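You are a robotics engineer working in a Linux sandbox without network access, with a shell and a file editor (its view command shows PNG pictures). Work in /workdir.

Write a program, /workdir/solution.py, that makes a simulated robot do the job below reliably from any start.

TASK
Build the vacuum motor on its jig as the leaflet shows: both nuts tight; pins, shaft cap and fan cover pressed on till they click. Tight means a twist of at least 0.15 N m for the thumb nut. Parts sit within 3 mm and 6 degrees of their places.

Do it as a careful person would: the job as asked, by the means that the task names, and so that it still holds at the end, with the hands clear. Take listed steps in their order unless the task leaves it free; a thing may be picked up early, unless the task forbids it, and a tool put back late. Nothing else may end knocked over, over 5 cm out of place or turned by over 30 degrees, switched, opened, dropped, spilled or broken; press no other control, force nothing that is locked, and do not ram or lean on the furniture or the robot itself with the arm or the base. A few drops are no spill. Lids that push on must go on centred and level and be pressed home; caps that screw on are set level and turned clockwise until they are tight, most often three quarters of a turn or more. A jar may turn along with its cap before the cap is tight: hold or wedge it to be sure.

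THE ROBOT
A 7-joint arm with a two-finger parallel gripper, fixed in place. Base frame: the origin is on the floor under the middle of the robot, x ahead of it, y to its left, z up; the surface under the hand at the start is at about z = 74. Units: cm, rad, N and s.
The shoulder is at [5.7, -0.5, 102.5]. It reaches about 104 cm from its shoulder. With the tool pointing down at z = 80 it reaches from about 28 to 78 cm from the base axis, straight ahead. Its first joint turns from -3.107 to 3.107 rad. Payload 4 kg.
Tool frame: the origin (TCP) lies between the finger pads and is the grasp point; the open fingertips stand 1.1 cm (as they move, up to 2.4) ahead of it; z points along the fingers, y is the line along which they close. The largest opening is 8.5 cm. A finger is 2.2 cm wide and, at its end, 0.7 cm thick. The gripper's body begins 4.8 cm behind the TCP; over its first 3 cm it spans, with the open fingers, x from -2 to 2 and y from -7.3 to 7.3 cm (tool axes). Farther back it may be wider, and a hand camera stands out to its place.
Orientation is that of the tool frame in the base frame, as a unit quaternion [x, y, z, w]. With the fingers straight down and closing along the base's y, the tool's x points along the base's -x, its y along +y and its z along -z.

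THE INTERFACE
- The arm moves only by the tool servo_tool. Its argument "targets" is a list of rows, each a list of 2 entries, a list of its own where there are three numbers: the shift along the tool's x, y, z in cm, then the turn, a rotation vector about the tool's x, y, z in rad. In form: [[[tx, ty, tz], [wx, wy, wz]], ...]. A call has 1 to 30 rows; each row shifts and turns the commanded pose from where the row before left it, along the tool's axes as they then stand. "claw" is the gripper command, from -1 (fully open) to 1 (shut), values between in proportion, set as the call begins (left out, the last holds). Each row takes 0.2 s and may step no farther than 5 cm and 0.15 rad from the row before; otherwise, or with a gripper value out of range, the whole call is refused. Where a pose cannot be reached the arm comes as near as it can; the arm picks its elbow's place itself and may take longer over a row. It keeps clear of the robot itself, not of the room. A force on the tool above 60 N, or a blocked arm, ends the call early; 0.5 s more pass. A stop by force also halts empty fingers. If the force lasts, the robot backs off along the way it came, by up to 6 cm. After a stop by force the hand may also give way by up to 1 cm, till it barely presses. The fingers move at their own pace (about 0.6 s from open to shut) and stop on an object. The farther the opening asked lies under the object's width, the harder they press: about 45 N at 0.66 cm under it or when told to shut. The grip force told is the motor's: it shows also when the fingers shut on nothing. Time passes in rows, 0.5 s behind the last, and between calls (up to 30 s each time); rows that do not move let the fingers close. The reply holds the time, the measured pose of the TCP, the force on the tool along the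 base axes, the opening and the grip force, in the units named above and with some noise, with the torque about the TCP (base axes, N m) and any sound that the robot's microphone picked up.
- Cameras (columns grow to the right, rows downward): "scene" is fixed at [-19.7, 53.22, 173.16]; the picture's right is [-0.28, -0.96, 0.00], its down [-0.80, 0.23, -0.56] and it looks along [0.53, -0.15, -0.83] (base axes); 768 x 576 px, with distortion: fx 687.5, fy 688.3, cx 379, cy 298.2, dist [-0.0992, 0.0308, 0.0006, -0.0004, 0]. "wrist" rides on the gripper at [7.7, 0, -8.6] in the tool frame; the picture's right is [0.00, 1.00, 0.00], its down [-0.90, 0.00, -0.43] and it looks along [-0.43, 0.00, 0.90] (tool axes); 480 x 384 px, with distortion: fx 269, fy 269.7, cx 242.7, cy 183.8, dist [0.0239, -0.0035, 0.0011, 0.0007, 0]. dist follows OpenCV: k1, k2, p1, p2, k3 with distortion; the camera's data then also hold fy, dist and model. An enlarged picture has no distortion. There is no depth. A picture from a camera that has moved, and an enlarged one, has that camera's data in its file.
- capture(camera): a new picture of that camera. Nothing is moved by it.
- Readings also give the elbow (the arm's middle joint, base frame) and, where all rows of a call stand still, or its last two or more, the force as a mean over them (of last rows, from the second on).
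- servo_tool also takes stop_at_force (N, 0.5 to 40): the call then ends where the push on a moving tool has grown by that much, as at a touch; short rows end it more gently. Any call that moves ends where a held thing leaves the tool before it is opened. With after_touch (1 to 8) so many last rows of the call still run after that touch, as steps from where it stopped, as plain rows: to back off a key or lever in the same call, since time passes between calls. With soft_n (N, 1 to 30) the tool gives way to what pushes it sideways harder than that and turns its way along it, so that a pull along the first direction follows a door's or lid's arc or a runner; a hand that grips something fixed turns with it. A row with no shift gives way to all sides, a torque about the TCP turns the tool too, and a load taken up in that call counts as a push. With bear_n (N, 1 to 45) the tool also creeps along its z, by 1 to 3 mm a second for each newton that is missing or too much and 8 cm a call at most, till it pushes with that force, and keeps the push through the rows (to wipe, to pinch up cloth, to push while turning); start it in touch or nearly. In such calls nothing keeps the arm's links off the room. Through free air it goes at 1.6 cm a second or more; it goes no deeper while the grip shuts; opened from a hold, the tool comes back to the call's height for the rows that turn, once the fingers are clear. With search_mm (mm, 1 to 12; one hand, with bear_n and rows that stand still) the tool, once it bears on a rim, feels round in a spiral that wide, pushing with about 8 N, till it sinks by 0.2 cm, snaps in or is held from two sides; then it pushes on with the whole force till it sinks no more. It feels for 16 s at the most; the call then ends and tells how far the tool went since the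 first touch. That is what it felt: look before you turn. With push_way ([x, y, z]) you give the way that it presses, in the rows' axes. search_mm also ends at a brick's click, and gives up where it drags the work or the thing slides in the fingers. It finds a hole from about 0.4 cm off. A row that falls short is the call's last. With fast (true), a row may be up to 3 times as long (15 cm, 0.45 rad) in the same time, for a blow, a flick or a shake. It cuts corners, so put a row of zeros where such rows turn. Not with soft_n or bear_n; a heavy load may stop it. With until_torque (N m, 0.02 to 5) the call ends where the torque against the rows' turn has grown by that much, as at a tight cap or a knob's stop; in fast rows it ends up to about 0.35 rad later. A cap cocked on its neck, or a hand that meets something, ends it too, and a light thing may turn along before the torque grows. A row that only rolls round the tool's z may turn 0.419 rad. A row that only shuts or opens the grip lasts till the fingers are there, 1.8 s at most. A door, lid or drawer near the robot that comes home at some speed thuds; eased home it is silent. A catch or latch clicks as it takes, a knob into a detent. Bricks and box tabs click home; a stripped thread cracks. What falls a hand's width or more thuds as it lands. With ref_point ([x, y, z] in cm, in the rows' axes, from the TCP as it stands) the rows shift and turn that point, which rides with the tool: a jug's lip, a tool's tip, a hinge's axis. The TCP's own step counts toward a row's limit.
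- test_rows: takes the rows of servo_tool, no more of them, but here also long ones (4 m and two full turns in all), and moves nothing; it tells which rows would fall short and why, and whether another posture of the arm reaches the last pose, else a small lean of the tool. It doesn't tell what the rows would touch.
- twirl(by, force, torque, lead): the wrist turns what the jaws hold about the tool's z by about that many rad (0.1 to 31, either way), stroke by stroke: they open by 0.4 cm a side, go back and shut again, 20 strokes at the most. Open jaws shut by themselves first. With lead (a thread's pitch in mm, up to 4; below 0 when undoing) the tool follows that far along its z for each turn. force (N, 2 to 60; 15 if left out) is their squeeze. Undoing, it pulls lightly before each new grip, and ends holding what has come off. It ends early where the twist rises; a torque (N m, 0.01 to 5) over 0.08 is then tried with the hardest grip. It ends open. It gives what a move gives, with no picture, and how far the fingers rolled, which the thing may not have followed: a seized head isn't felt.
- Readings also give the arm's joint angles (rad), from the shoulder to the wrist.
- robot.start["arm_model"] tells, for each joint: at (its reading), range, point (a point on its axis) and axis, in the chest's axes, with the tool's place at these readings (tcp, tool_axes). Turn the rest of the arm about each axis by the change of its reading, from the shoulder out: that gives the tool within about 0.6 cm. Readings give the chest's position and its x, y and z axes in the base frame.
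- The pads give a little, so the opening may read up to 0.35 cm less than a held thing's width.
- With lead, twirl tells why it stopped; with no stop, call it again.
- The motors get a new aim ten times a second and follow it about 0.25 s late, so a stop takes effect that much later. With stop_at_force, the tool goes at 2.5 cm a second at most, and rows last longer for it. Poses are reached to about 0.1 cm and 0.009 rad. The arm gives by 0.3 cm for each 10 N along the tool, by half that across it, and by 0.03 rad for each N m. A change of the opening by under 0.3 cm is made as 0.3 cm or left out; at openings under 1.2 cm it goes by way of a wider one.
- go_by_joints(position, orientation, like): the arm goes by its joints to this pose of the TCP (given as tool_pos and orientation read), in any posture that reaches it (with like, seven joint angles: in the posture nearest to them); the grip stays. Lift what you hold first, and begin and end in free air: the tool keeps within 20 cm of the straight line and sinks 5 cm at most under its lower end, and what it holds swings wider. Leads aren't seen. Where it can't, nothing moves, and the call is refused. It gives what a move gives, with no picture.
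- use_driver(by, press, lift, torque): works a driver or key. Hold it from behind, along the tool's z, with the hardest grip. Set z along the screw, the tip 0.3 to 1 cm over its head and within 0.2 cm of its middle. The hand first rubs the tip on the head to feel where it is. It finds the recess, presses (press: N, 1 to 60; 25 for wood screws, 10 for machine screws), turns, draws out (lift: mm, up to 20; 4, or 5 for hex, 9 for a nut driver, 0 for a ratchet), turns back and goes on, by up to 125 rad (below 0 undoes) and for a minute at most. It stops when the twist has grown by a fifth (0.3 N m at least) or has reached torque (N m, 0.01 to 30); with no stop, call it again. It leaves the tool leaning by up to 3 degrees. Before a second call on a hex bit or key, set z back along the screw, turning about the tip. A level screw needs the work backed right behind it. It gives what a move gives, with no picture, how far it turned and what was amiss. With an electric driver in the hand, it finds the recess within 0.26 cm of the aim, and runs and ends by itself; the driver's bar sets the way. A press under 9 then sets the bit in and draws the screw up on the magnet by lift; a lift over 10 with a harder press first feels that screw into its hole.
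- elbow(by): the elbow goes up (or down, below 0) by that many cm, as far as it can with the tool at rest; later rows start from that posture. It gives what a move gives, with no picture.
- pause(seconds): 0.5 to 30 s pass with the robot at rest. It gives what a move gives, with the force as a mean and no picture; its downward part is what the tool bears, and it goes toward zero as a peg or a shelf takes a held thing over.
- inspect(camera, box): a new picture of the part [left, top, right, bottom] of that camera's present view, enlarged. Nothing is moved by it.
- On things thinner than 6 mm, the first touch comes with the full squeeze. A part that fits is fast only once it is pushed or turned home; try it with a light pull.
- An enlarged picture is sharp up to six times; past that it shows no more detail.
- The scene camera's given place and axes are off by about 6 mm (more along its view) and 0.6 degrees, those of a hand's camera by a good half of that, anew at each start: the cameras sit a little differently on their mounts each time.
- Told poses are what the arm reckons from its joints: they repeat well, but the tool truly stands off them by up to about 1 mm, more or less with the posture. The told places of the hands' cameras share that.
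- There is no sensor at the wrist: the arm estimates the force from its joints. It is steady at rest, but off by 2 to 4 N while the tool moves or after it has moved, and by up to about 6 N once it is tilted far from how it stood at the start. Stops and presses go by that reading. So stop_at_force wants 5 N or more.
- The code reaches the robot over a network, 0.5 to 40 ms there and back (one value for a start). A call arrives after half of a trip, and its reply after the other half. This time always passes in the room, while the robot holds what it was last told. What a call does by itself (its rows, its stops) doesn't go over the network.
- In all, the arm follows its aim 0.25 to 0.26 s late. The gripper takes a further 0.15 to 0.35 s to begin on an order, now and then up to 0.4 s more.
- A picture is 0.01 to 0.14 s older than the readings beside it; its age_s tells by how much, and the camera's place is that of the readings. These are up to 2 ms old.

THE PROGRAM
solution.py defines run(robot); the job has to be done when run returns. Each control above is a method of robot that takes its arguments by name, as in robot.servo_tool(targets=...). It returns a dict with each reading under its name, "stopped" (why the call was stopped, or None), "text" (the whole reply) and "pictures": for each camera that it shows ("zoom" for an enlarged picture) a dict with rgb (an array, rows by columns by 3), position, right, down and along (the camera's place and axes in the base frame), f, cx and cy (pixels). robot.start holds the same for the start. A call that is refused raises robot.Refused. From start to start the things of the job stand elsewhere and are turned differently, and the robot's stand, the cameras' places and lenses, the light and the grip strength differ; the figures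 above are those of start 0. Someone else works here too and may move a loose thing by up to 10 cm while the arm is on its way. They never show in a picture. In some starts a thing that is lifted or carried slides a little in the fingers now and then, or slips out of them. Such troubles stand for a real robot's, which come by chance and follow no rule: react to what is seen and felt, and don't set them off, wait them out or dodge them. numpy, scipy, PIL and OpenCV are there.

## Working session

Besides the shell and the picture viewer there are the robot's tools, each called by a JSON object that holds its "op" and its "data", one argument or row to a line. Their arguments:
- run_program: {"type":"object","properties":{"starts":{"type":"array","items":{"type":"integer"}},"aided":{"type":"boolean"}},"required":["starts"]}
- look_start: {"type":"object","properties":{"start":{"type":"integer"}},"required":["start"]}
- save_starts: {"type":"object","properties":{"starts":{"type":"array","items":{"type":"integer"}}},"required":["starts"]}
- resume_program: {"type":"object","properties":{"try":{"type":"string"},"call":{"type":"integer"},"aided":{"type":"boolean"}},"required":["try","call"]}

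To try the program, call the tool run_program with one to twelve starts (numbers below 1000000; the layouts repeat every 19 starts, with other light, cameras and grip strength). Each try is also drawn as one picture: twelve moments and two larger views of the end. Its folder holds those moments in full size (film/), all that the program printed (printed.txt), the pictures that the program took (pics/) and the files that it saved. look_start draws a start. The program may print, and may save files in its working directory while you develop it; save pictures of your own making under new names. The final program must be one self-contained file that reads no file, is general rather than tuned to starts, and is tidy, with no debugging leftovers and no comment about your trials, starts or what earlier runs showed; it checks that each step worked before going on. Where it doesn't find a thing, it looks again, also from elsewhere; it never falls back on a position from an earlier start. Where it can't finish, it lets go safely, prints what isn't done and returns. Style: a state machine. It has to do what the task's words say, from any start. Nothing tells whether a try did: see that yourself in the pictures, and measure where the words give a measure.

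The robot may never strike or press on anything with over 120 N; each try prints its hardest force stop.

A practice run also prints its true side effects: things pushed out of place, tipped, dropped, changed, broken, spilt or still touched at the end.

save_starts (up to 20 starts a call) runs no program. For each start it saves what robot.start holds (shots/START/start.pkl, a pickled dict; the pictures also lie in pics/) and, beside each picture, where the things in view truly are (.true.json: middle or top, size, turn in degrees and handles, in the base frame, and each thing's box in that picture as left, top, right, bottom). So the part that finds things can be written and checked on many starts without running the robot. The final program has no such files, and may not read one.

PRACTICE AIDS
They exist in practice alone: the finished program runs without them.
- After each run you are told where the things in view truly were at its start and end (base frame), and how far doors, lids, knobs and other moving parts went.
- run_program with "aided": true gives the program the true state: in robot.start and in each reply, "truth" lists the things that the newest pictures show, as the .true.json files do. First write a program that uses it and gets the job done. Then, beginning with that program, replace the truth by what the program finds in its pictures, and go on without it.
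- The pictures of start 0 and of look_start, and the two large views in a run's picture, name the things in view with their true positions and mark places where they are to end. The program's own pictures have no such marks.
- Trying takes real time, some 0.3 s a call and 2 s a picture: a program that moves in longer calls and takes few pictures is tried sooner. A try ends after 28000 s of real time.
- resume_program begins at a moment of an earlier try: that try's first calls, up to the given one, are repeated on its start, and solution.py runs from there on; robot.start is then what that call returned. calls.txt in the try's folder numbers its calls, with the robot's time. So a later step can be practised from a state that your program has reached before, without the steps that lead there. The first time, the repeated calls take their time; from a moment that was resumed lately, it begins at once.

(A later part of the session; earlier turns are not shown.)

```bash
cd /workdir; cat dev/m4_vision.py dev/m5_finder.py
```

```text
from m3_parts import *


# ---------------------------------------------------------------- pictures and how a shape is fitted to them

def ramp(value, low, high):
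    return np.clip((value - low) / (high - low), 0.0, 1.0)


def eye_of(data):
    axes = Rotation.from_matrix(np.column_stack([data["right"], data["down"], data["along"]])).as_matrix()
    return pose(data["position"], axes)


class Picture:
    """An undistorted picture with the pose of its camera (x right, y down, z along the view).

    hand is the gripper as it stood at that moment, for it may hide things.
    """

    def __init__(self, data, eye, hand=None):
        self.rgb, self.f = data["rgb"], data["f"]
        self.centre = np.array([data["cx"], data["cy"]])
        self.size = np.array(self.rgb.shape[1::-1])
        self.eye, self.hand = eye, hand
        self.tone = cv2.GaussianBlur(np.log(self.rgb.astype(np.float32) + 25), (0, 0), 0.8)
        self.grains = {}

    def project(self, points):
        seen = (points - self.eye[:3, 3]) @ self.eye[:3, :3]
        return self.centre + self.f * seen[..., :2] / np.maximum(seen[..., 2:], 0.5)

    def inside(self, pixels, margin=2):
        near = np.abs(pixels - (self.size - 1) / 2) <= (self.size - 1) / 2 - margin
        return near[..., 0] & near[..., 1]

    def scale(self, point):
        """Pixels to the cm at that point."""
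        return self.f / max((point - self.eye[:3, 3]) @ self.eye[:3, 2], 0.5)

    def read(self, layer, pixels, outside=0.0):
        """The layer's values at the pixels."""
        index = np.rint(pixels).astype(np.int32)
        values = layer[np.clip(index[..., 1], 0, self.size[1] - 1), np.clip(index[..., 0], 0, self.size[0] - 1)]
        return np.where(self.inside(pixels, 0), values, np.float32(outside))

    def normals(self, points, directions):
        along = self.project(points + 0.01 * directions) - self.project(points)
        along /= np.maximum(np.linalg.norm(along, axis=-1, keepdims=True), 1e-9)
        return along[..., ::-1] * [1, -1]

    def grain(self, blur):
        """Edges as complex numbers: the size tells how clear one is, the angle is twice that of its normal."""
        blur = 1.5 ** round(np.log(max(blur, 0.7)) / np.log(1.5))
        if blur not in self.grains:
            self.grains = dict(list(self.grains.items())[-2:])
            tone = cv2.GaussianBlur(self.tone, (0, 0), blur)
            slope = (cv2.Sobel(tone, -1, 1, 0) + 1j * cv2.Sobel(tone, -1, 0, 1)) * (np.hypot(blur, 1.0) / 8)
            field = (slope ** 2).sum(2)
            self.grains[blur] = (field / (np.abs(field) + 0.09 ** 2)).astype(np.complex64)
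        return self.grains[blur]

    def agreement(self, pixels, normals, blur):
        """How well edges with these normals lie at the pixels, from -1 to 1."""
        return (self.read(self.grain(blur), pixels) * (normals[..., 0] - 1j * normals[..., 1]) ** 2).real

    @cached_property
    def colours(self):
        """How much each pixel is of each named colour, from 0 to 1."""
        red, green, blue = np.moveaxis(np.log(cv2.GaussianBlur(self.rgb.astype(np.float32), (0, 0), 0.8) + 10), 2, 0)
        warm, cold, light = red - green, blue - green, np.maximum(np.maximum(red, green), blue)
        shades = {"mat": ramp(-warm, 0.14, 0.28) * ramp(-cold, 0.0, 0.1),
                  "red": ramp(warm, 0.25, 0.5) * ramp(warm + 2 * cold, -0.2, 0.2),
                  "blue": ramp(cold, 0.15, 0.35) * ramp(-warm, 0.15, 0.35),
                  "dark": ramp(np.percentile(light, 70) - light, 0.5, 1.1)}
        shades["warm"] = ramp(warm - cold, 0.25, 0.6) * (1 - shades["red"])
        shades["dim"] = 1 - np.max([shades[name] for name in ("mat", "red", "blue", "warm")], axis=0)
        shades["pale"] = shades["dim"] * (1 - shades["dark"])
        shades["hole"] = np.maximum(shades["mat"], shades["dark"])
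        return {name: shade.astype(np.float16) for name, shade in shades.items()}

    def edge_offsets(self, pixels, normals, reach):
        """How far along each normal the likeliest edge lies within reach (pixels), and how clear it is (0 to 1)."""
        count = int(np.ceil(reach)) + 2
        steps = np.arange(-count, count + 1.0)
        spots = pixels[:, None] + steps[:, None] * normals[:, None]
        side = normals[:, None, ::-1] * [1, -1]
        profile = sum(cv2.remap(self.tone, (spots + k * side).astype(np.float32), None, cv2.INTER_LINEAR,
                                borderMode=cv2.BORDER_REPLICATE) for k in (-1.5, 0.0, 1.5)) / 3
        slope = np.linalg.norm(profile[:, 2:] - profile[:, :-2], axis=2) / 2
        before, here, after = slope[:, :-2], slope[:, 1:-1], slope[:, 2:]
        clear = np.where((here >= before) & (here > after), here ** 2 / (here ** 2 + 0.045 ** 2), 0.0)
        best = np.argmax(clear * here ** 0.3 * np.exp(-(steps[2:-2] / reach) ** 2), axis=1)
        pick = np.arange(len(pixels)), best
        fine = 0.5 * (before[pick] - after[pick]) / np.minimum(before[pick] - 2 * here[pick] + after[pick], -1e-9)
        return steps[2:-2][best] + np.clip(fine, -0.5, 0.5), clear[pick]


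def in_sight(points, eye, things):
    """Which points none of the things hides from eye."""
    way = eye - points
    length = np.linalg.norm(way, axis=1)[:, None]
    rays = points[:, None] + (np.minimum(0.12 * 1.14 ** np.arange(42), length - 4.0) / length)[..., None] * way[:, None]
    hidden = np.zeros(rays.shape[:2], bool)
    for thing in things:
        near = np.linalg.norm(rays - thing.middle, axis=2) < thing.kind.radius
        if near.any():
            hidden[near] |= thing.distance(rays[near]) < -0.035
    return ~hidden.any(1)


def shown_edges(thing, picture, others=()):
    """The edge samples of the thing, in its own frame, that the picture should show."""
    eye = picture.eye[:3, 3]
    edges = thing.kind.outline(carry(inverse(thing.pose), eye))
    rays = edges[:, :3] - carry(inverse(thing.pose), eye)
    edges = edges[np.abs((rays * edges[:, 3:]).sum(1)) < 0.97 * np.linalg.norm(rays, axis=1)]
    edges = edges[picture.inside(picture.project(carry(thing.pose, edges[:, :3])), 3)]
    screens = [thing] + [other for other in list(others) + [picture.hand] if other not in (None, thing)]
    return edges[in_sight(carry(thing.pose, edges[:, :3]), eye, screens)]


def misfits(picture, place, edges, reach):
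    """For edge samples at that place: the points, how far the picture's edges lie off them (cm), how that changes
    as a point moves, and how clear the edges are. reach is in cm."""
    points = carry(place, edges[:, :3])
    pixels, normals = picture.project(points), picture.normals(points, edges[:, 3:] @ place[:3, :3].T)
    scale = picture.scale(points.mean(0))
    offsets, clear = picture.edge_offsets(pixels, normals, np.clip(reach * scale, 1.5, 30))
    depth = (points - picture.eye[:3, 3]) @ picture.eye[:3, 2]
    slopes = np.column_stack([picture.f * normals, -((pixels - picture.centre) * normals).sum(1)])
    slopes = slopes @ picture.eye[:3, :3].T / (depth[:, None] * scale)
    return points, offsets / scale, slopes, clear * picture.inside(pixels)


def trust(picture, point, offsets, clear, reach):
    """Weights for misfits, which fall off as they grow beyond what reach allows."""
    return clear / (1 + (offsets / max(reach / 2.5, 0.7 / picture.scale(point))) ** 2) ** 2


def seek(thing, views, spread, about):
    """The step, drawn within the spread, that lays the thing's edges best on those of the pictures."""
    dice, best, width = np.random.default_rng(0), np.zeros(6), np.array(spread, float)
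    size = max(np.max(width[:3]), np.max(width[3:]) * thing.kind.radius * 0.6)
    while size > 0.08:
        steps = np.vstack([best, best + dice.normal(size=(700, 6)) * width])
        scores = -0.006 * ((steps / spread) ** 2).sum(1)
        turns = Rotation.from_rotvec(steps[:, 3:]).as_matrix()
        for picture, edges in views:
            edges = edges[::1 + len(edges) // 120]
            points = carry(thing.pose, edges[:, :3])
            moved = np.einsum("kij,nj->kni", turns, carry(inverse(about), points)) + steps[:, None, :3]
            normals = picture.normals(points, edges[:, 3:] @ thing.pose[:3, :3].T)
            blur = min(0.2 * size, 0.15 * thing.kind.radius) * picture.scale(thing.middle)
            scores += picture.agreement(picture.project(carry(about, moved)), normals, blur).mean(1) / len(views)
        best, width, size = steps[np.argmax(scores)], width * 0.45, size * 0.45
    return best


def fit(thing, pictures, spread, others=(), about=None):
    """Fits the thing to the pictures. Gives its pose and the share of its edges that the pictures bear out.

    spread tells how far it may be off: shifts along and turns round the axes of the pose about, which is the
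    thing's middle with the base's axes unless it is given.
    """
    spread = np.maximum(spread, 1e-4)
    about = pose(thing.middle) if about is None else about

    def views_at(place):
        views = [(picture, shown_edges(Thing(thing.kind, place), picture, screens)) for picture in pictures]
        return [view for view in views if len(view[1]) >= 12]

    def place_of(step):
        return about @ nudge(step) @ inverse(about) @ thing.pose

    screens = [other for other in others if other is not thing]
    views = views_at(thing.pose)
    if not views:
        return thing.pose, 0.0
    step = seek(thing, views, spread, about)
    views = views_at(place_of(step))
    for reach in (0.2, 0.15, 0.12, 0.09, 0.07, 0.06):
        matrix, pull = np.diag(spread ** -2.0), -step / spread ** 2
        for picture, edges in views:
            points, offsets, slopes, clear = misfits(picture, place_of(step), edges, reach)
            slopes = slopes @ about[:3, :3]
            rows = np.hstack([slopes, np.cross(carry(inverse(about), points) - step[:3], slopes)])
            noise = 0.05 + 1.0 / picture.scale(thing.middle)
            weighted = rows.T * trust(picture, thing.middle, offsets, clear, reach) / noise ** 2
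            matrix, pull = matrix + weighted @ rows, pull + weighted @ offsets
        step = step + np.linalg.solve(matrix, pull)
    return place_of(step), support(place_of(step), views)


def support(place, views):
    """The share of the edges in the views that lie on clear edges of the pictures."""
    shares = []
    for picture, edges in views:
        points = carry(place, edges[:, :3])
        normals = picture.normals(points, edges[:, 3:] @ place[:3, :3].T)
        shares.append(picture.agreement(picture.project(points), normals, 0.025 * picture.scale(points.mean(0))))
    shares = np.concatenate(shares + [[0.0]])
    return float(shares.sum() / max(len(shares), 40))


def traced(thing, picture):
    """The thing's kind with its edges moved onto those that the picture shows."""
    kind, edges = copy(thing.kind), shown_edges(thing, picture)
    points, offsets, slopes, clear = misfits(picture, thing.pose, edges, 0.06)
    edges[:, :3] = carry(inverse(thing.pose), points + slopes * (offsets / (slopes ** 2).sum(1))[:, None])
    kind.edges, kind.barrels = edges[clear > 0.4], []
    return kind


def fit_mount(thing, pictures, others):
    """Fits a level thing and the camera's place on the hand together; gives the thing's pose and the camera's error."""
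    eyes, step = [picture.eye for picture in pictures], np.zeros(12)
    spread = np.array([2.0, 2.0, 1.0, 0.002, 0.002, 0.1, 0.4, 0.4, 0.4, 0.008, 0.008, 0.008])
    about, place = pose(thing.middle), thing.pose
    for slack, reach in ((0.5, 0.1), (0.1, 0.1), (0.0, 0.1), (0.0, 0.08), (0.0, 0.06), (0.0, 0.06)):
        matrix, pull = np.diag(spread ** -2.0), -step / spread ** 2
        for picture in pictures:
            seen = Thing(thing.kind, place)
            if slack:
                seen.pose, _ = fit(seen, [picture], slack * np.array([1, 1, 0.5, 0.02, 0.02, 0.06]), others=())
            edges = shown_edges(seen, picture, [other for other in others if other is not thing])
            points, offsets, slopes, clear = misfits(picture, seen.pose, edges, reach)
            weights = trust(picture, thing.middle, offsets, clear, reach) / 0.06 ** 2
            offsets = offsets + (slopes * (points - carry(place, edges[:, :3]))).sum(1)
            own = slopes @ picture.eye[:3, :3]
            rows = np.hstack([slopes, np.cross(points - about[:3, 3], slopes),
                              -own, -np.cross(carry(inverse(picture.eye), points), own)])
            matrix, pull = matrix + rows.T * weights @ rows, pull + rows.T * weights @ offsets
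        step = step + np.linalg.solve(matrix, pull)
        place = about @ nudge(step[:6]) @ inverse(about) @ thing.pose
        for picture, eye in zip(pictures, eyes):
            picture.eye = eye @ nudge(step[6:])
    return place, nudge(step[6:])
from m4_vision import *


# ---------------------------------------------------------------- finding things

class Likeness:
    """What a thing looks like from above in one of its rests: spots of each colour, spots beside it, and edges."""

    def __init__(self, kind, rest):
        self.kind, self.rest = kind, rest
        self.cell = np.clip(kind.radius / 22, 0.07, 0.3)
        span = np.arange(-kind.radius - 1, kind.radius + 1, self.cell)
        heights = np.arange(carry(rest, kind.skin)[:, 2].max() + 0.005, 0, -0.07)
        grid = np.stack(np.meshgrid(span, span, heights, indexing="ij"), -1)
        own = carry(inverse(rest), grid)
        shapes = kind.paint + kind.solids
        within = np.stack([shape.distance(own) <= 0.03 for shape in shapes], -1)
        covered, first = within.any((2, 3)), within.any(3).argmax(2)
        rows, columns = np.indices(first.shape)
        tops = grid[rows, columns, first]
        names = np.array([shape.colour or "" for shape in shapes])[within[rows, columns, first].argmax(2)]
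        self.spots = {}
        for name in sorted(set(names[covered]) - {""}):
            depth = ndimage.distance_transform_edt(covered & (names == name))
            if depth.max() * self.cell >= 0.2:
                self.spots[name] = thinned(tops[depth >= min(0.6 * depth.max(), 0.5 / self.cell)], 20)
        gap, nearest = ndimage.distance_transform_edt(~covered, return_indices=True)
        beside = np.dstack([tops[..., :2], tops[nearest[0], nearest[1], 2] * 0.7])
        self.beside = thinned(beside[np.abs(gap * self.cell - 0.6) < self.cell], 24)
        eye = np.array([0.01, 0.0, 500.0])
        edges = kind.outline(carry(inverse(rest), eye))
        edges = thinned(edges[in_sight(carry(rest, edges[:, :3]), eye, [Thing(kind, rest)])], 60)
        self.edges = placed(rest, edges)
        self.edges = self.edges[np.abs(self.edges[:, 5]) < 0.7]
        self.pace = np.clip(kind.radius / 9, 0.2, 0.7)
        self.period = kind.period if abs(rest[2, 2]) > 0.99 else 2 * np.pi
        count = int(self.period * min(kind.radius / self.pace / 1.6, 5))
        self.yaws = np.linspace(0, self.period, max(count, 1), endpoint=False)

    def colouring(self, picture, places, beside=True):
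        """How well the picture's colours suit the thing at each of the places (poses of the floor under it)."""
        def share(name, spots):
            points = np.einsum("kij,nj->kni", places[:, :3, :3], spots) + places[:, None, :3, 3]
            return picture.read(picture.colours[name], picture.project(points), 0.6).mean(1)

        shares = [share(name, spots) + 0.05 for name, spots in self.spots.items()]
        return np.prod(shares, axis=0) ** (1 / len(shares)) * (ramp(share("mat", self.beside), 0.1, 0.6) if beside else 1)

    def scan(self, picture, floor, shelf):
        """The likeliest places in one picture, with their scores: on the mat, or on top of the thing shelf."""
        rays = (np.array([(0, 0), (1, 0), (0, 1), (1, 1)]) * picture.size - picture.centre) / picture.f
        rays = np.column_stack([rays, np.ones(4)]) @ picture.eye[:3, :3].T
        seen = picture.eye[:3, 3] + rays * ((floor - picture.eye[2, 3]) / np.minimum(rays[:, 2], -0.4))[:, None]
        seen, beside = (shelf.skin, False) if shelf else (seen, True)
        xs, ys = (np.arange(seen[:, k].min(), seen[:, k].max(), self.pace) for k in (0, 1))
        grid = np.stack(np.meshgrid(xs, ys, [floor]), -1).reshape(-1, 3)
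        grid = grid[picture.inside(picture.project(grid + Z * self.edges[:, 2].mean()), 6)]
        grid = grid[shelf.distance(grid) < 0.1] if shelf else grid
        for name, spots in self.spots.items():
            grid = grid[self.has_near(picture, name, grid, spots)]
        if not len(grid):
            return []
        best = []
        for yaw in self.yaws:
            places = np.tile(spin(Z, yaw), (len(grid), 1, 1))
            places[:, :3, 3] = grid
            scores = self.colouring(picture, places, beside)
            places, scores = places[scores > 0.25], scores[scores > 0.25]
            if len(places):
                points = carry(spin(Z, yaw), self.edges[:, :3]) + places[:, None, :3, 3]
                normals = picture.normals(points[len(points) // 2], carry(spin(Z, yaw), self.edges[:, 3:]))
                blur = 0.5 * self.pace * picture.scale(grid.mean(0))
                pixels = picture.project(points)
                shown = np.maximum(picture.inside(pixels).mean(1), 0.4)
                scores = scores * picture.agreement(pixels, normals, blur).mean(1) / shown ** 0.6
                best += [(scores[k], places[k]) for k in np.argsort(-scores)[:25] if scores[k] > 0.06]
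        return best

    def has_near(self, picture, name, grid, spots):
        """Whether that colour shows near enough to each grid point for the thing to be there."""
        size = 2 * int(np.linalg.norm(spots[:, :2], axis=1).min() * picture.scale(grid.mean(0)) + 2) + 1 if len(grid) else 1
        layer = cv2.dilate(picture.colours[name].astype(np.float32), np.ones((min(size, 201),) * 2, np.uint8))
        return picture.read(layer, picture.project(grid + Z * spots[:, 2].mean())) > 0.3


def thinned(rows, count):
    return rows[np.unique(np.linspace(0, len(rows) - 1, count).astype(int))] if len(rows) else rows


@lru_cache(None)
def likeness_of(kind, index):
    return Likeness(kind, kind.rests[index])


def sightings(kind, pictures, floor, others=(), rests=(0,), shelf=None, most=10):
    """Where the pictures seem to show a thing of that kind, best first, as pairs of a score and a thing."""
    guesses = [(score, place, likeness_of(kind, index)) for index in rests for picture in pictures
               for score, place in likeness_of(kind, index).scan(picture, floor, shelf)]
    tried, found = [], []
    for _, place, likeness in sorted(guesses, key=lambda guess: -guess[0]):
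        thing = Thing(kind, place @ likeness.rest)
        if len(tried) == most:
            break
        turns = [abs(wrap(heading(place[:3, 0]) - heading(old[:3, 0]), likeness.period or 0.1))
                 for old, same in tried if same is likeness and apart(place, old) < 0.5 * kind.radius]
        if len(turns) > 1 or (turns and turns[0] < 0.4):
            continue
        if any(overlap(thing, other) for other in others):
            continue
        tried.append((place, likeness))
        shots = best_shots(thing, pictures)
        yaw = 0.15 * (len(likeness.yaws) > 1)
        thing.pose, borne = fit(thing, shots, (0.4, 0.4, 0.03, 0, 0, yaw), others)
        under = (thing.pose @ inverse(likeness.rest))[None]
        found.append((borne * max(likeness.colouring(shot, under, not shelf)[0] for shot in shots), thing))
    return sorted(found, key=lambda pair: -pair[0])


def overlap(one, other):
    """Whether two things would stand in each other, so that one of them can't be there."""
    if np.linalg.norm(one.middle - other.middle) > one.kind.radius + other.kind.radius:
        return False
    small, large = sorted((one, other), key=lambda thing: thing.kind.radius)
    return np.mean(large.distance(small.skin) < 0.05) > 0.3 or np.linalg.norm(one.middle - other.middle) < 1.0


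def best_shots(thing, pictures):
    """The one or two pictures that show the most of the thing, and from most nearly above."""
    def merit(picture):
        way = picture.eye[:3, 3] - thing.middle
        return picture.inside(picture.project(thing.skin)).mean() + 0.3 * unit(way)[2]

    ranked = sorted(pictures, key=merit, reverse=True)
    return [picture for picture in ranked[:2] if merit(picture) > merit(ranked[0]) - 0.15]
```

```bash
cd /workdir; cat dev/m6_hand.py dev/m7_arm.py
```

```text
from m5_finder import *


# ---------------------------------------------------------------- the hand's shape and the arm's reach

SHOULDER = np.array([6.0, 0.0, 102.5])
UPPER_ARM, FOREARM, WRIST = 42.1, 31.4, 30.95
WIDEST = 8.52
PAD = 1.1


def tip_of(opening):
    """How far the fingertips stand ahead of the TCP."""
    return np.sqrt(5.715 ** 2 - (opening / 2 - 0.49) ** 2) - 3.28


def tip_corners(opening):
    return np.array([(x, s * (opening / 2 + y), tip_of(opening)) for x in (-PAD, PAD) for y in (0, 0.7) for s in SIDES])


def hand_at(tool, opening):
    return Thing(hand_kind(round(float(opening), 1)), tool)


@lru_cache(None)
def hand_kind(opening):
    """The gripper in the tool frame; what lies farther from the fingertips has more of a margin round it."""
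    gap, tip = opening / 2, tip_of(opening)
    finger = [(PAD, gap, gap + 0.7, tip - 3.75, tip), (0.7, gap, gap + 1.35, tip - 3.9, tip - 0.62),
              (1.4, gap, gap + 3.0, tip - 6.1, tip - 3.8), (1.5, gap + 1.5, 7.1, -9.0, tip - 4.6)]
    solids = [Box((-x, x), (s * y0, s * y1), (z0, z1)) for x, y0, y1, z0, z1 in finger for s in SIDES]
    solids += [Box((-2.0, 2.0), (-5.5, 5.5), (-10.2, max(tip - 6.0, -4.8))),
               Box((-5.9, 0), (-2.1, 2.1), (-12.5, -7.9)), Box((6.0, 10.5), (-2.8, 2.8), (-14.0, -7.7)),
               Box((0, 8.4), (-5.0, 5.0), (-17.2, -13.2)), Round(4.1, -14, -10.0), Round(5.2, -36, -14)]
    return Kind("hand", solids, [np.zeros((0, 6))])


def tool_at(joints):
    """The tool's pose at these joint angles, to within a cm or so."""
    upper = turn(Z * joints[0]) @ turn(Y * joints[1])
    fore = upper @ turn(-Z * joints[2]) @ turn(Y * joints[3])
    axes = fore @ turn(-Z * joints[4]) @ turn(Y * joints[5]) @ turn(Z * (np.pi - joints[6]))
    return pose(SHOULDER + UPPER_ARM * upper[:, 2] + FOREARM * fore[:, 2] + WRIST * axes[:, 2], axes)


def joints_for(tool, like=np.zeros(7)):
    """The joint angles for the pose with the elbow up, and with the wrist turned the way nearest to like."""
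    way = wrist_of(tool) - SHOULDER
    length = np.linalg.norm(way)
    raised = np.arccos(np.clip((UPPER_ARM ** 2 + length ** 2 - FOREARM ** 2) / (2 * UPPER_ARM * length), -1, 1))
    folded = np.arccos(np.clip((length ** 2 - UPPER_ARM ** 2 - FOREARM ** 2) / (2 * UPPER_ARM * FOREARM), -1, 1))
    bearing, leaning = heading(way), np.arccos(way[2] / length) - raised
    x, _, z = tool[:3, :3].T @ turn(Z * bearing) @ turn(Y * (leaning + folded))
    swing = like[4] + wrap(-heading(z) - like[4], np.pi)
    bend = np.arctan2(z @ level(-swing), z[2])
    roll = like[6] + wrap(np.pi - heading(x @ turn(-Z * swing) @ turn(Y * bend)) - like[6])
    return np.array([bearing, leaning, 0.0, folded, swing, bend, roll])


def wrist_of(tool):
    return tool[:3, 3] - WRIST * tool[:3, 2]


def slack(joints):
    """How near the arm is to a limit of its joints; below 0 it is beyond one."""
    return min(joints[3] - 0.32, 2.38 - joints[3], 1.9 - abs(joints[5]), 2.7 - abs(joints[6]))


def raised(tool, height):
    """The pose that much higher, drawn toward the robot and leant outward as far as the arm's joints ask."""
    tool = shift(z=height) @ tool
    for _ in range(12):
        way = wrist_of(tool) - SHOULDER
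        over = np.linalg.norm(way[:2]) - np.sqrt(72.6 ** 2 - way[2] ** 2)
        tool = pose(-max(over, 0.0) * level(heading(way))) @ tool
        if joints_for(tool)[5] < 1.92:
            break
        tool = pose(tool[:3, 3], turn(0.05 * np.cross(level(heading(way)), Z)) @ tool[:3, :3])
    return tool


def gap_between(one, others, most):
    """The least distance between one thing and the others, or most where it is more than that."""
    skin = one.skin
    for other in others:
        if one.distance(other.middle) < other.kind.radius + most:
            near = skin[np.linalg.norm(skin - other.middle, axis=1) < other.kind.radius + most]
            if len(near):
                most = min(most, other.distance(near).min())
            if most > 0 and other.kind.radius < 10:
                most = min(most, one.distance(other.skin).min())
            if most <= 0:
                break
    return most


def clearance(tool, opening, things, floor, most=0.5):
    """How far hand and forearm keep from the things; below 0 where they touch them or the floor."""
    hand, (bearing, leaning) = hand_at(tool, opening), joints_for(tool)[:2]
    if hand.skin[:, 2].min() < floor + 0.05:
        return -1.0
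    elbow = SHOULDER + UPPER_ARM * (np.sin(leaning) * level(bearing) + np.cos(leaning) * Z)
    forearm = np.linspace(wrist_of(tool), elbow, 9)
    for thing in things:
        if thing.middle[2] + thing.kind.radius > forearm[:, 2].min() - 7:
            most = min(most, thing.distance(forearm).min() - 6.0)
    return gap_between(hand, things, most)


def joint_path(start, first, goal, last):
    """Poses and joint angles from start to goal, a row apart, as the joints turn evenly from first to last."""
    misses = [step_of(inverse(tool_at(joints)) @ tool) for tool, joints in ((start, first), (goal, last))]
    rough = [tool_at(joints) for joints in np.linspace(first, last, 7)]
    rows = max(max(np.linalg.norm(step[:3]) / 4.7, np.linalg.norm(step[3:]) / 0.143)
               for step in (step_of(inverse(a) @ b) for a, b in zip(rough, rough[1:])))
    count = 2 + int(6 * rows)
    angles = np.linspace(first, last, count)
    return [tool_at(joints) @ nudge(miss) for joints, miss in zip(angles, np.linspace(*misses, count))], angles


def straight_path(start, goal, pace=4.0, turn_pace=0.13):
    """Poses on the straight line from start to goal, no more than a row apart."""
    step = step_of(inverse(start) @ goal)
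    count = 1 + int(max(np.linalg.norm(step[:3]) / pace, np.linalg.norm(step[3:]) / turn_pace))
    return [start @ nudge(step * k / count) for k in range(1, count + 1)]


def rows_through(poses):
    return [row for a, b in zip(poses, poses[1:]) if not np.allclose(a, b, atol=0.005)
            for row in straight_path(a, b, 4.95, 0.149)] or poses[-1:]
from m6_hand import *


# ---------------------------------------------------------------- the robot

STILL = [[0.0, 0.0, 0.0], [0.0, 0.0, 0.0]]


class Dropped(Trouble):
    """What the fingers held is no longer between them."""


class Arm:
    """Moves the tool and takes pictures with the hand's camera."""

    def __init__(self, robot):
        self.robot = robot
        self.lens = robot.start["pictures"]["wrist"]
        self.drift = np.zeros(6)
        self.mounts, self.mount_error = [], np.eye(4)
        self.held, self.held_width, self.clicks = None, 0.0, 0
        self.pose = self.aim = self.reply = None
        self.note(robot.start)
        self.mount = inverse(self.told) @ eye_of(self.lens)

    def note(self, reply, doubt=1.0):
        """Takes in a reply. The pose that the motors aim at is reckoned from the rows; doubt tells how far that
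        reckoning gives way to the measured pose, which the joints' friction scatters."""
        before = self.pose
        self.clicks += reply is not self.reply and reply.get("heard") in ("snap", "click")
        self.reply, self.opening, self.joints = reply, reply["opening"], np.array(reply["joint angles"])
        self.told = pose(reply["tool_pos"], Rotation.from_quat(reply["orientation"]).as_matrix())
        self.pose = pose(self.told[:3, 3] + self.drift[:3], turn(self.drift[3:]) @ self.told[:3, :3])
        off = step_of(inverse(self.aim) @ self.pose) if doubt < 1 else None
        near = doubt < 1 and np.linalg.norm(off[:3]) < 0.3 and np.linalg.norm(off[3:]) < 0.025
        self.aim = self.aim @ nudge(doubt * off) if near else self.pose
        if self.held:
            self.held.pose = self.pose @ inverse(before) @ self.held.pose
            if self.opening < self.held_width - min(0.6, 0.55 * self.held_width):
                name, self.held = self.held.kind.name, None
                raise Dropped(f"the {name} left the fingers")
        return reply

    def run(self, path, rest=1, **options):
        """Goes through the poses, and tells why it stopped short of the last one, if it did."""
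        path = path + path[-1:] * rest
        for first in range(0, len(path), 30):
            part = path[first:first + 30]
            steps = [step_of(inverse(a) @ b) for a, b in zip([self.aim] + part, part)]
            reply = self.robot.servo_tool(targets=[[step[:3].tolist(), step[3:].tolist()] for step in steps], **options)
            self.aim = part[-1]
            if self.note(reply, 1.0 if reply["stopped"] else 0.3)["stopped"]:
                return reply["stopped"]
        return None

    def move(self, goal, within=0.4, pace=4.0, **options):
        """Goes straight to the goal, and again where it ends too far off."""
        for _ in range(3):
            stopped = self.run(straight_path(self.aim, goal, pace), **options)
            if stopped or apart(self.pose, goal) < within:
                return stopped
        return None

    def swing(self, goal, joints):
        """Goes to the goal by the joints, into that posture."""
        axes = Rotation.from_matrix(turn(-self.drift[3:]) @ goal[:3, :3]).as_quat()
        try:
            reply = self.robot.go_by_joints(position=(goal[:3, 3] - self.drift[:3]).tolist(), orientation=axes.tolist(),
                                            like=joints.tolist())
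        except self.robot.Refused:
            return "refused"
        self.aim = goal
        return self.note(reply, 1.0 if reply["stopped"] else 0.3)["stopped"]

    def feel(self, way, force, pace=0.5):
        """Goes along way (a shift in the base frame) till the push has grown by force; tells whether it did."""
        return bool(self.run(straight_path(self.aim, pose(way) @ self.aim, pace), stop_at_force=force))

    def creep(self, way, pace=0.1):
        """Moves the motors' aim by way (a shift in the base frame), whether the tool can follow or not."""
        count = int(np.ceil(np.linalg.norm(way) / pace - 0.01))
        row = [(self.pose[:3, :3].T @ way / count).tolist(), STILL[1]]
        return self.note(self.robot.servo_tool(targets=[row] * count))

    def bear(self, way, force, seconds, **options):
        """Pushes along the direction way with that force."""
        way = (self.pose[:3, :3].T @ way).tolist()
        rows = [STILL] * int(seconds / 0.2)
        return self.note(self.robot.servo_tool(targets=rows, bear_n=force, push_way=way, **options))

    def open_to(self, opening):
        self.held = None
        self.note(self.robot.servo_tool(targets=[STILL], claw=float(np.clip(1 - 2 * opening / WIDEST, -1, 1))), 0.0)

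    def rise(self, height):
        return self.move(raised(self.aim, height), within=1.0)

    def picture(self, points=None, box=(0, 0, 480, 384)):
        """A picture, enlarged round the points or to the box."""
        if points is not None:
            seen = carry(inverse(self.pose @ self.mount @ self.mount_error), points)
            pixels = [self.lens["cx"], self.lens["cy"]] + self.lens["f"] * seen[:, :2] / np.maximum(seen[:, 2:], 1)
            size = np.array(self.lens["rgb"].shape[1::-1])
            low, high = np.clip(pixels.min(0), 0, size), np.clip(pixels.max(0), 0, size)
            half = size * np.clip(((high - low) / size).max(), 1 / 6, 1) / 2
            middle = np.clip((low + high) / 2, half, size - half)
            box = np.concatenate([middle - half, middle + half])
        data = self.robot.inspect(camera="wrist", box=[int(round(edge)) for edge in box])["pictures"]["zoom"]
        eye = eye_of(data)
        if self.mounts is not None:
            self.mounts.append(step_of(inverse(self.told @ self.mount) @ eye))
        tool = eye @ inverse(self.mount)
        self.drift = np.concatenate([tool[:3, 3] - self.told[:3, 3], step_of(tool @ inverse(self.told))[3:]])
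        self.note(self.reply, 0.0)
        return Picture(data, eye @ self.mount_error, hand_at(self.pose, self.opening))

    def overview(self):
        """A picture from the fixed camera."""
        height, width = self.robot.start["pictures"]["scene"]["rgb"].shape[:2]
        data = self.robot.inspect(camera="scene", box=[0, 0, width, height])["pictures"]["zoom"]
        return Picture(data, eye_of(data))

    def picture_of(self, thing, margin=0.8):
        return self.picture(np.vstack([thing.skin + s * margin * axis for s in SIDES for axis in (X, Y, Z)]))

    def settle_mount(self, error):
        """Fixes the camera's told place on the tool as the mean of those seen, and how its true place differs."""
        self.mount, self.mounts, self.mount_error = self.mount @ nudge(np.mean(self.mounts, axis=0)), None, error

    def view_pose(self, point, distance, yaw, slant):
        """The tool's pose that shows the point in the free upper half of the picture.

        The camera is on the hand's side toward yaw and looks that way, slant from straight down."""
        ray = turn(Y * 0.2) @ self.mount[:3, 2]
        axes = hand_axes(yaw, slant + angle_between(ray, Z))
        return pose(point - axes @ (self.mount[:3, 3] + distance * ray), axes)
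```

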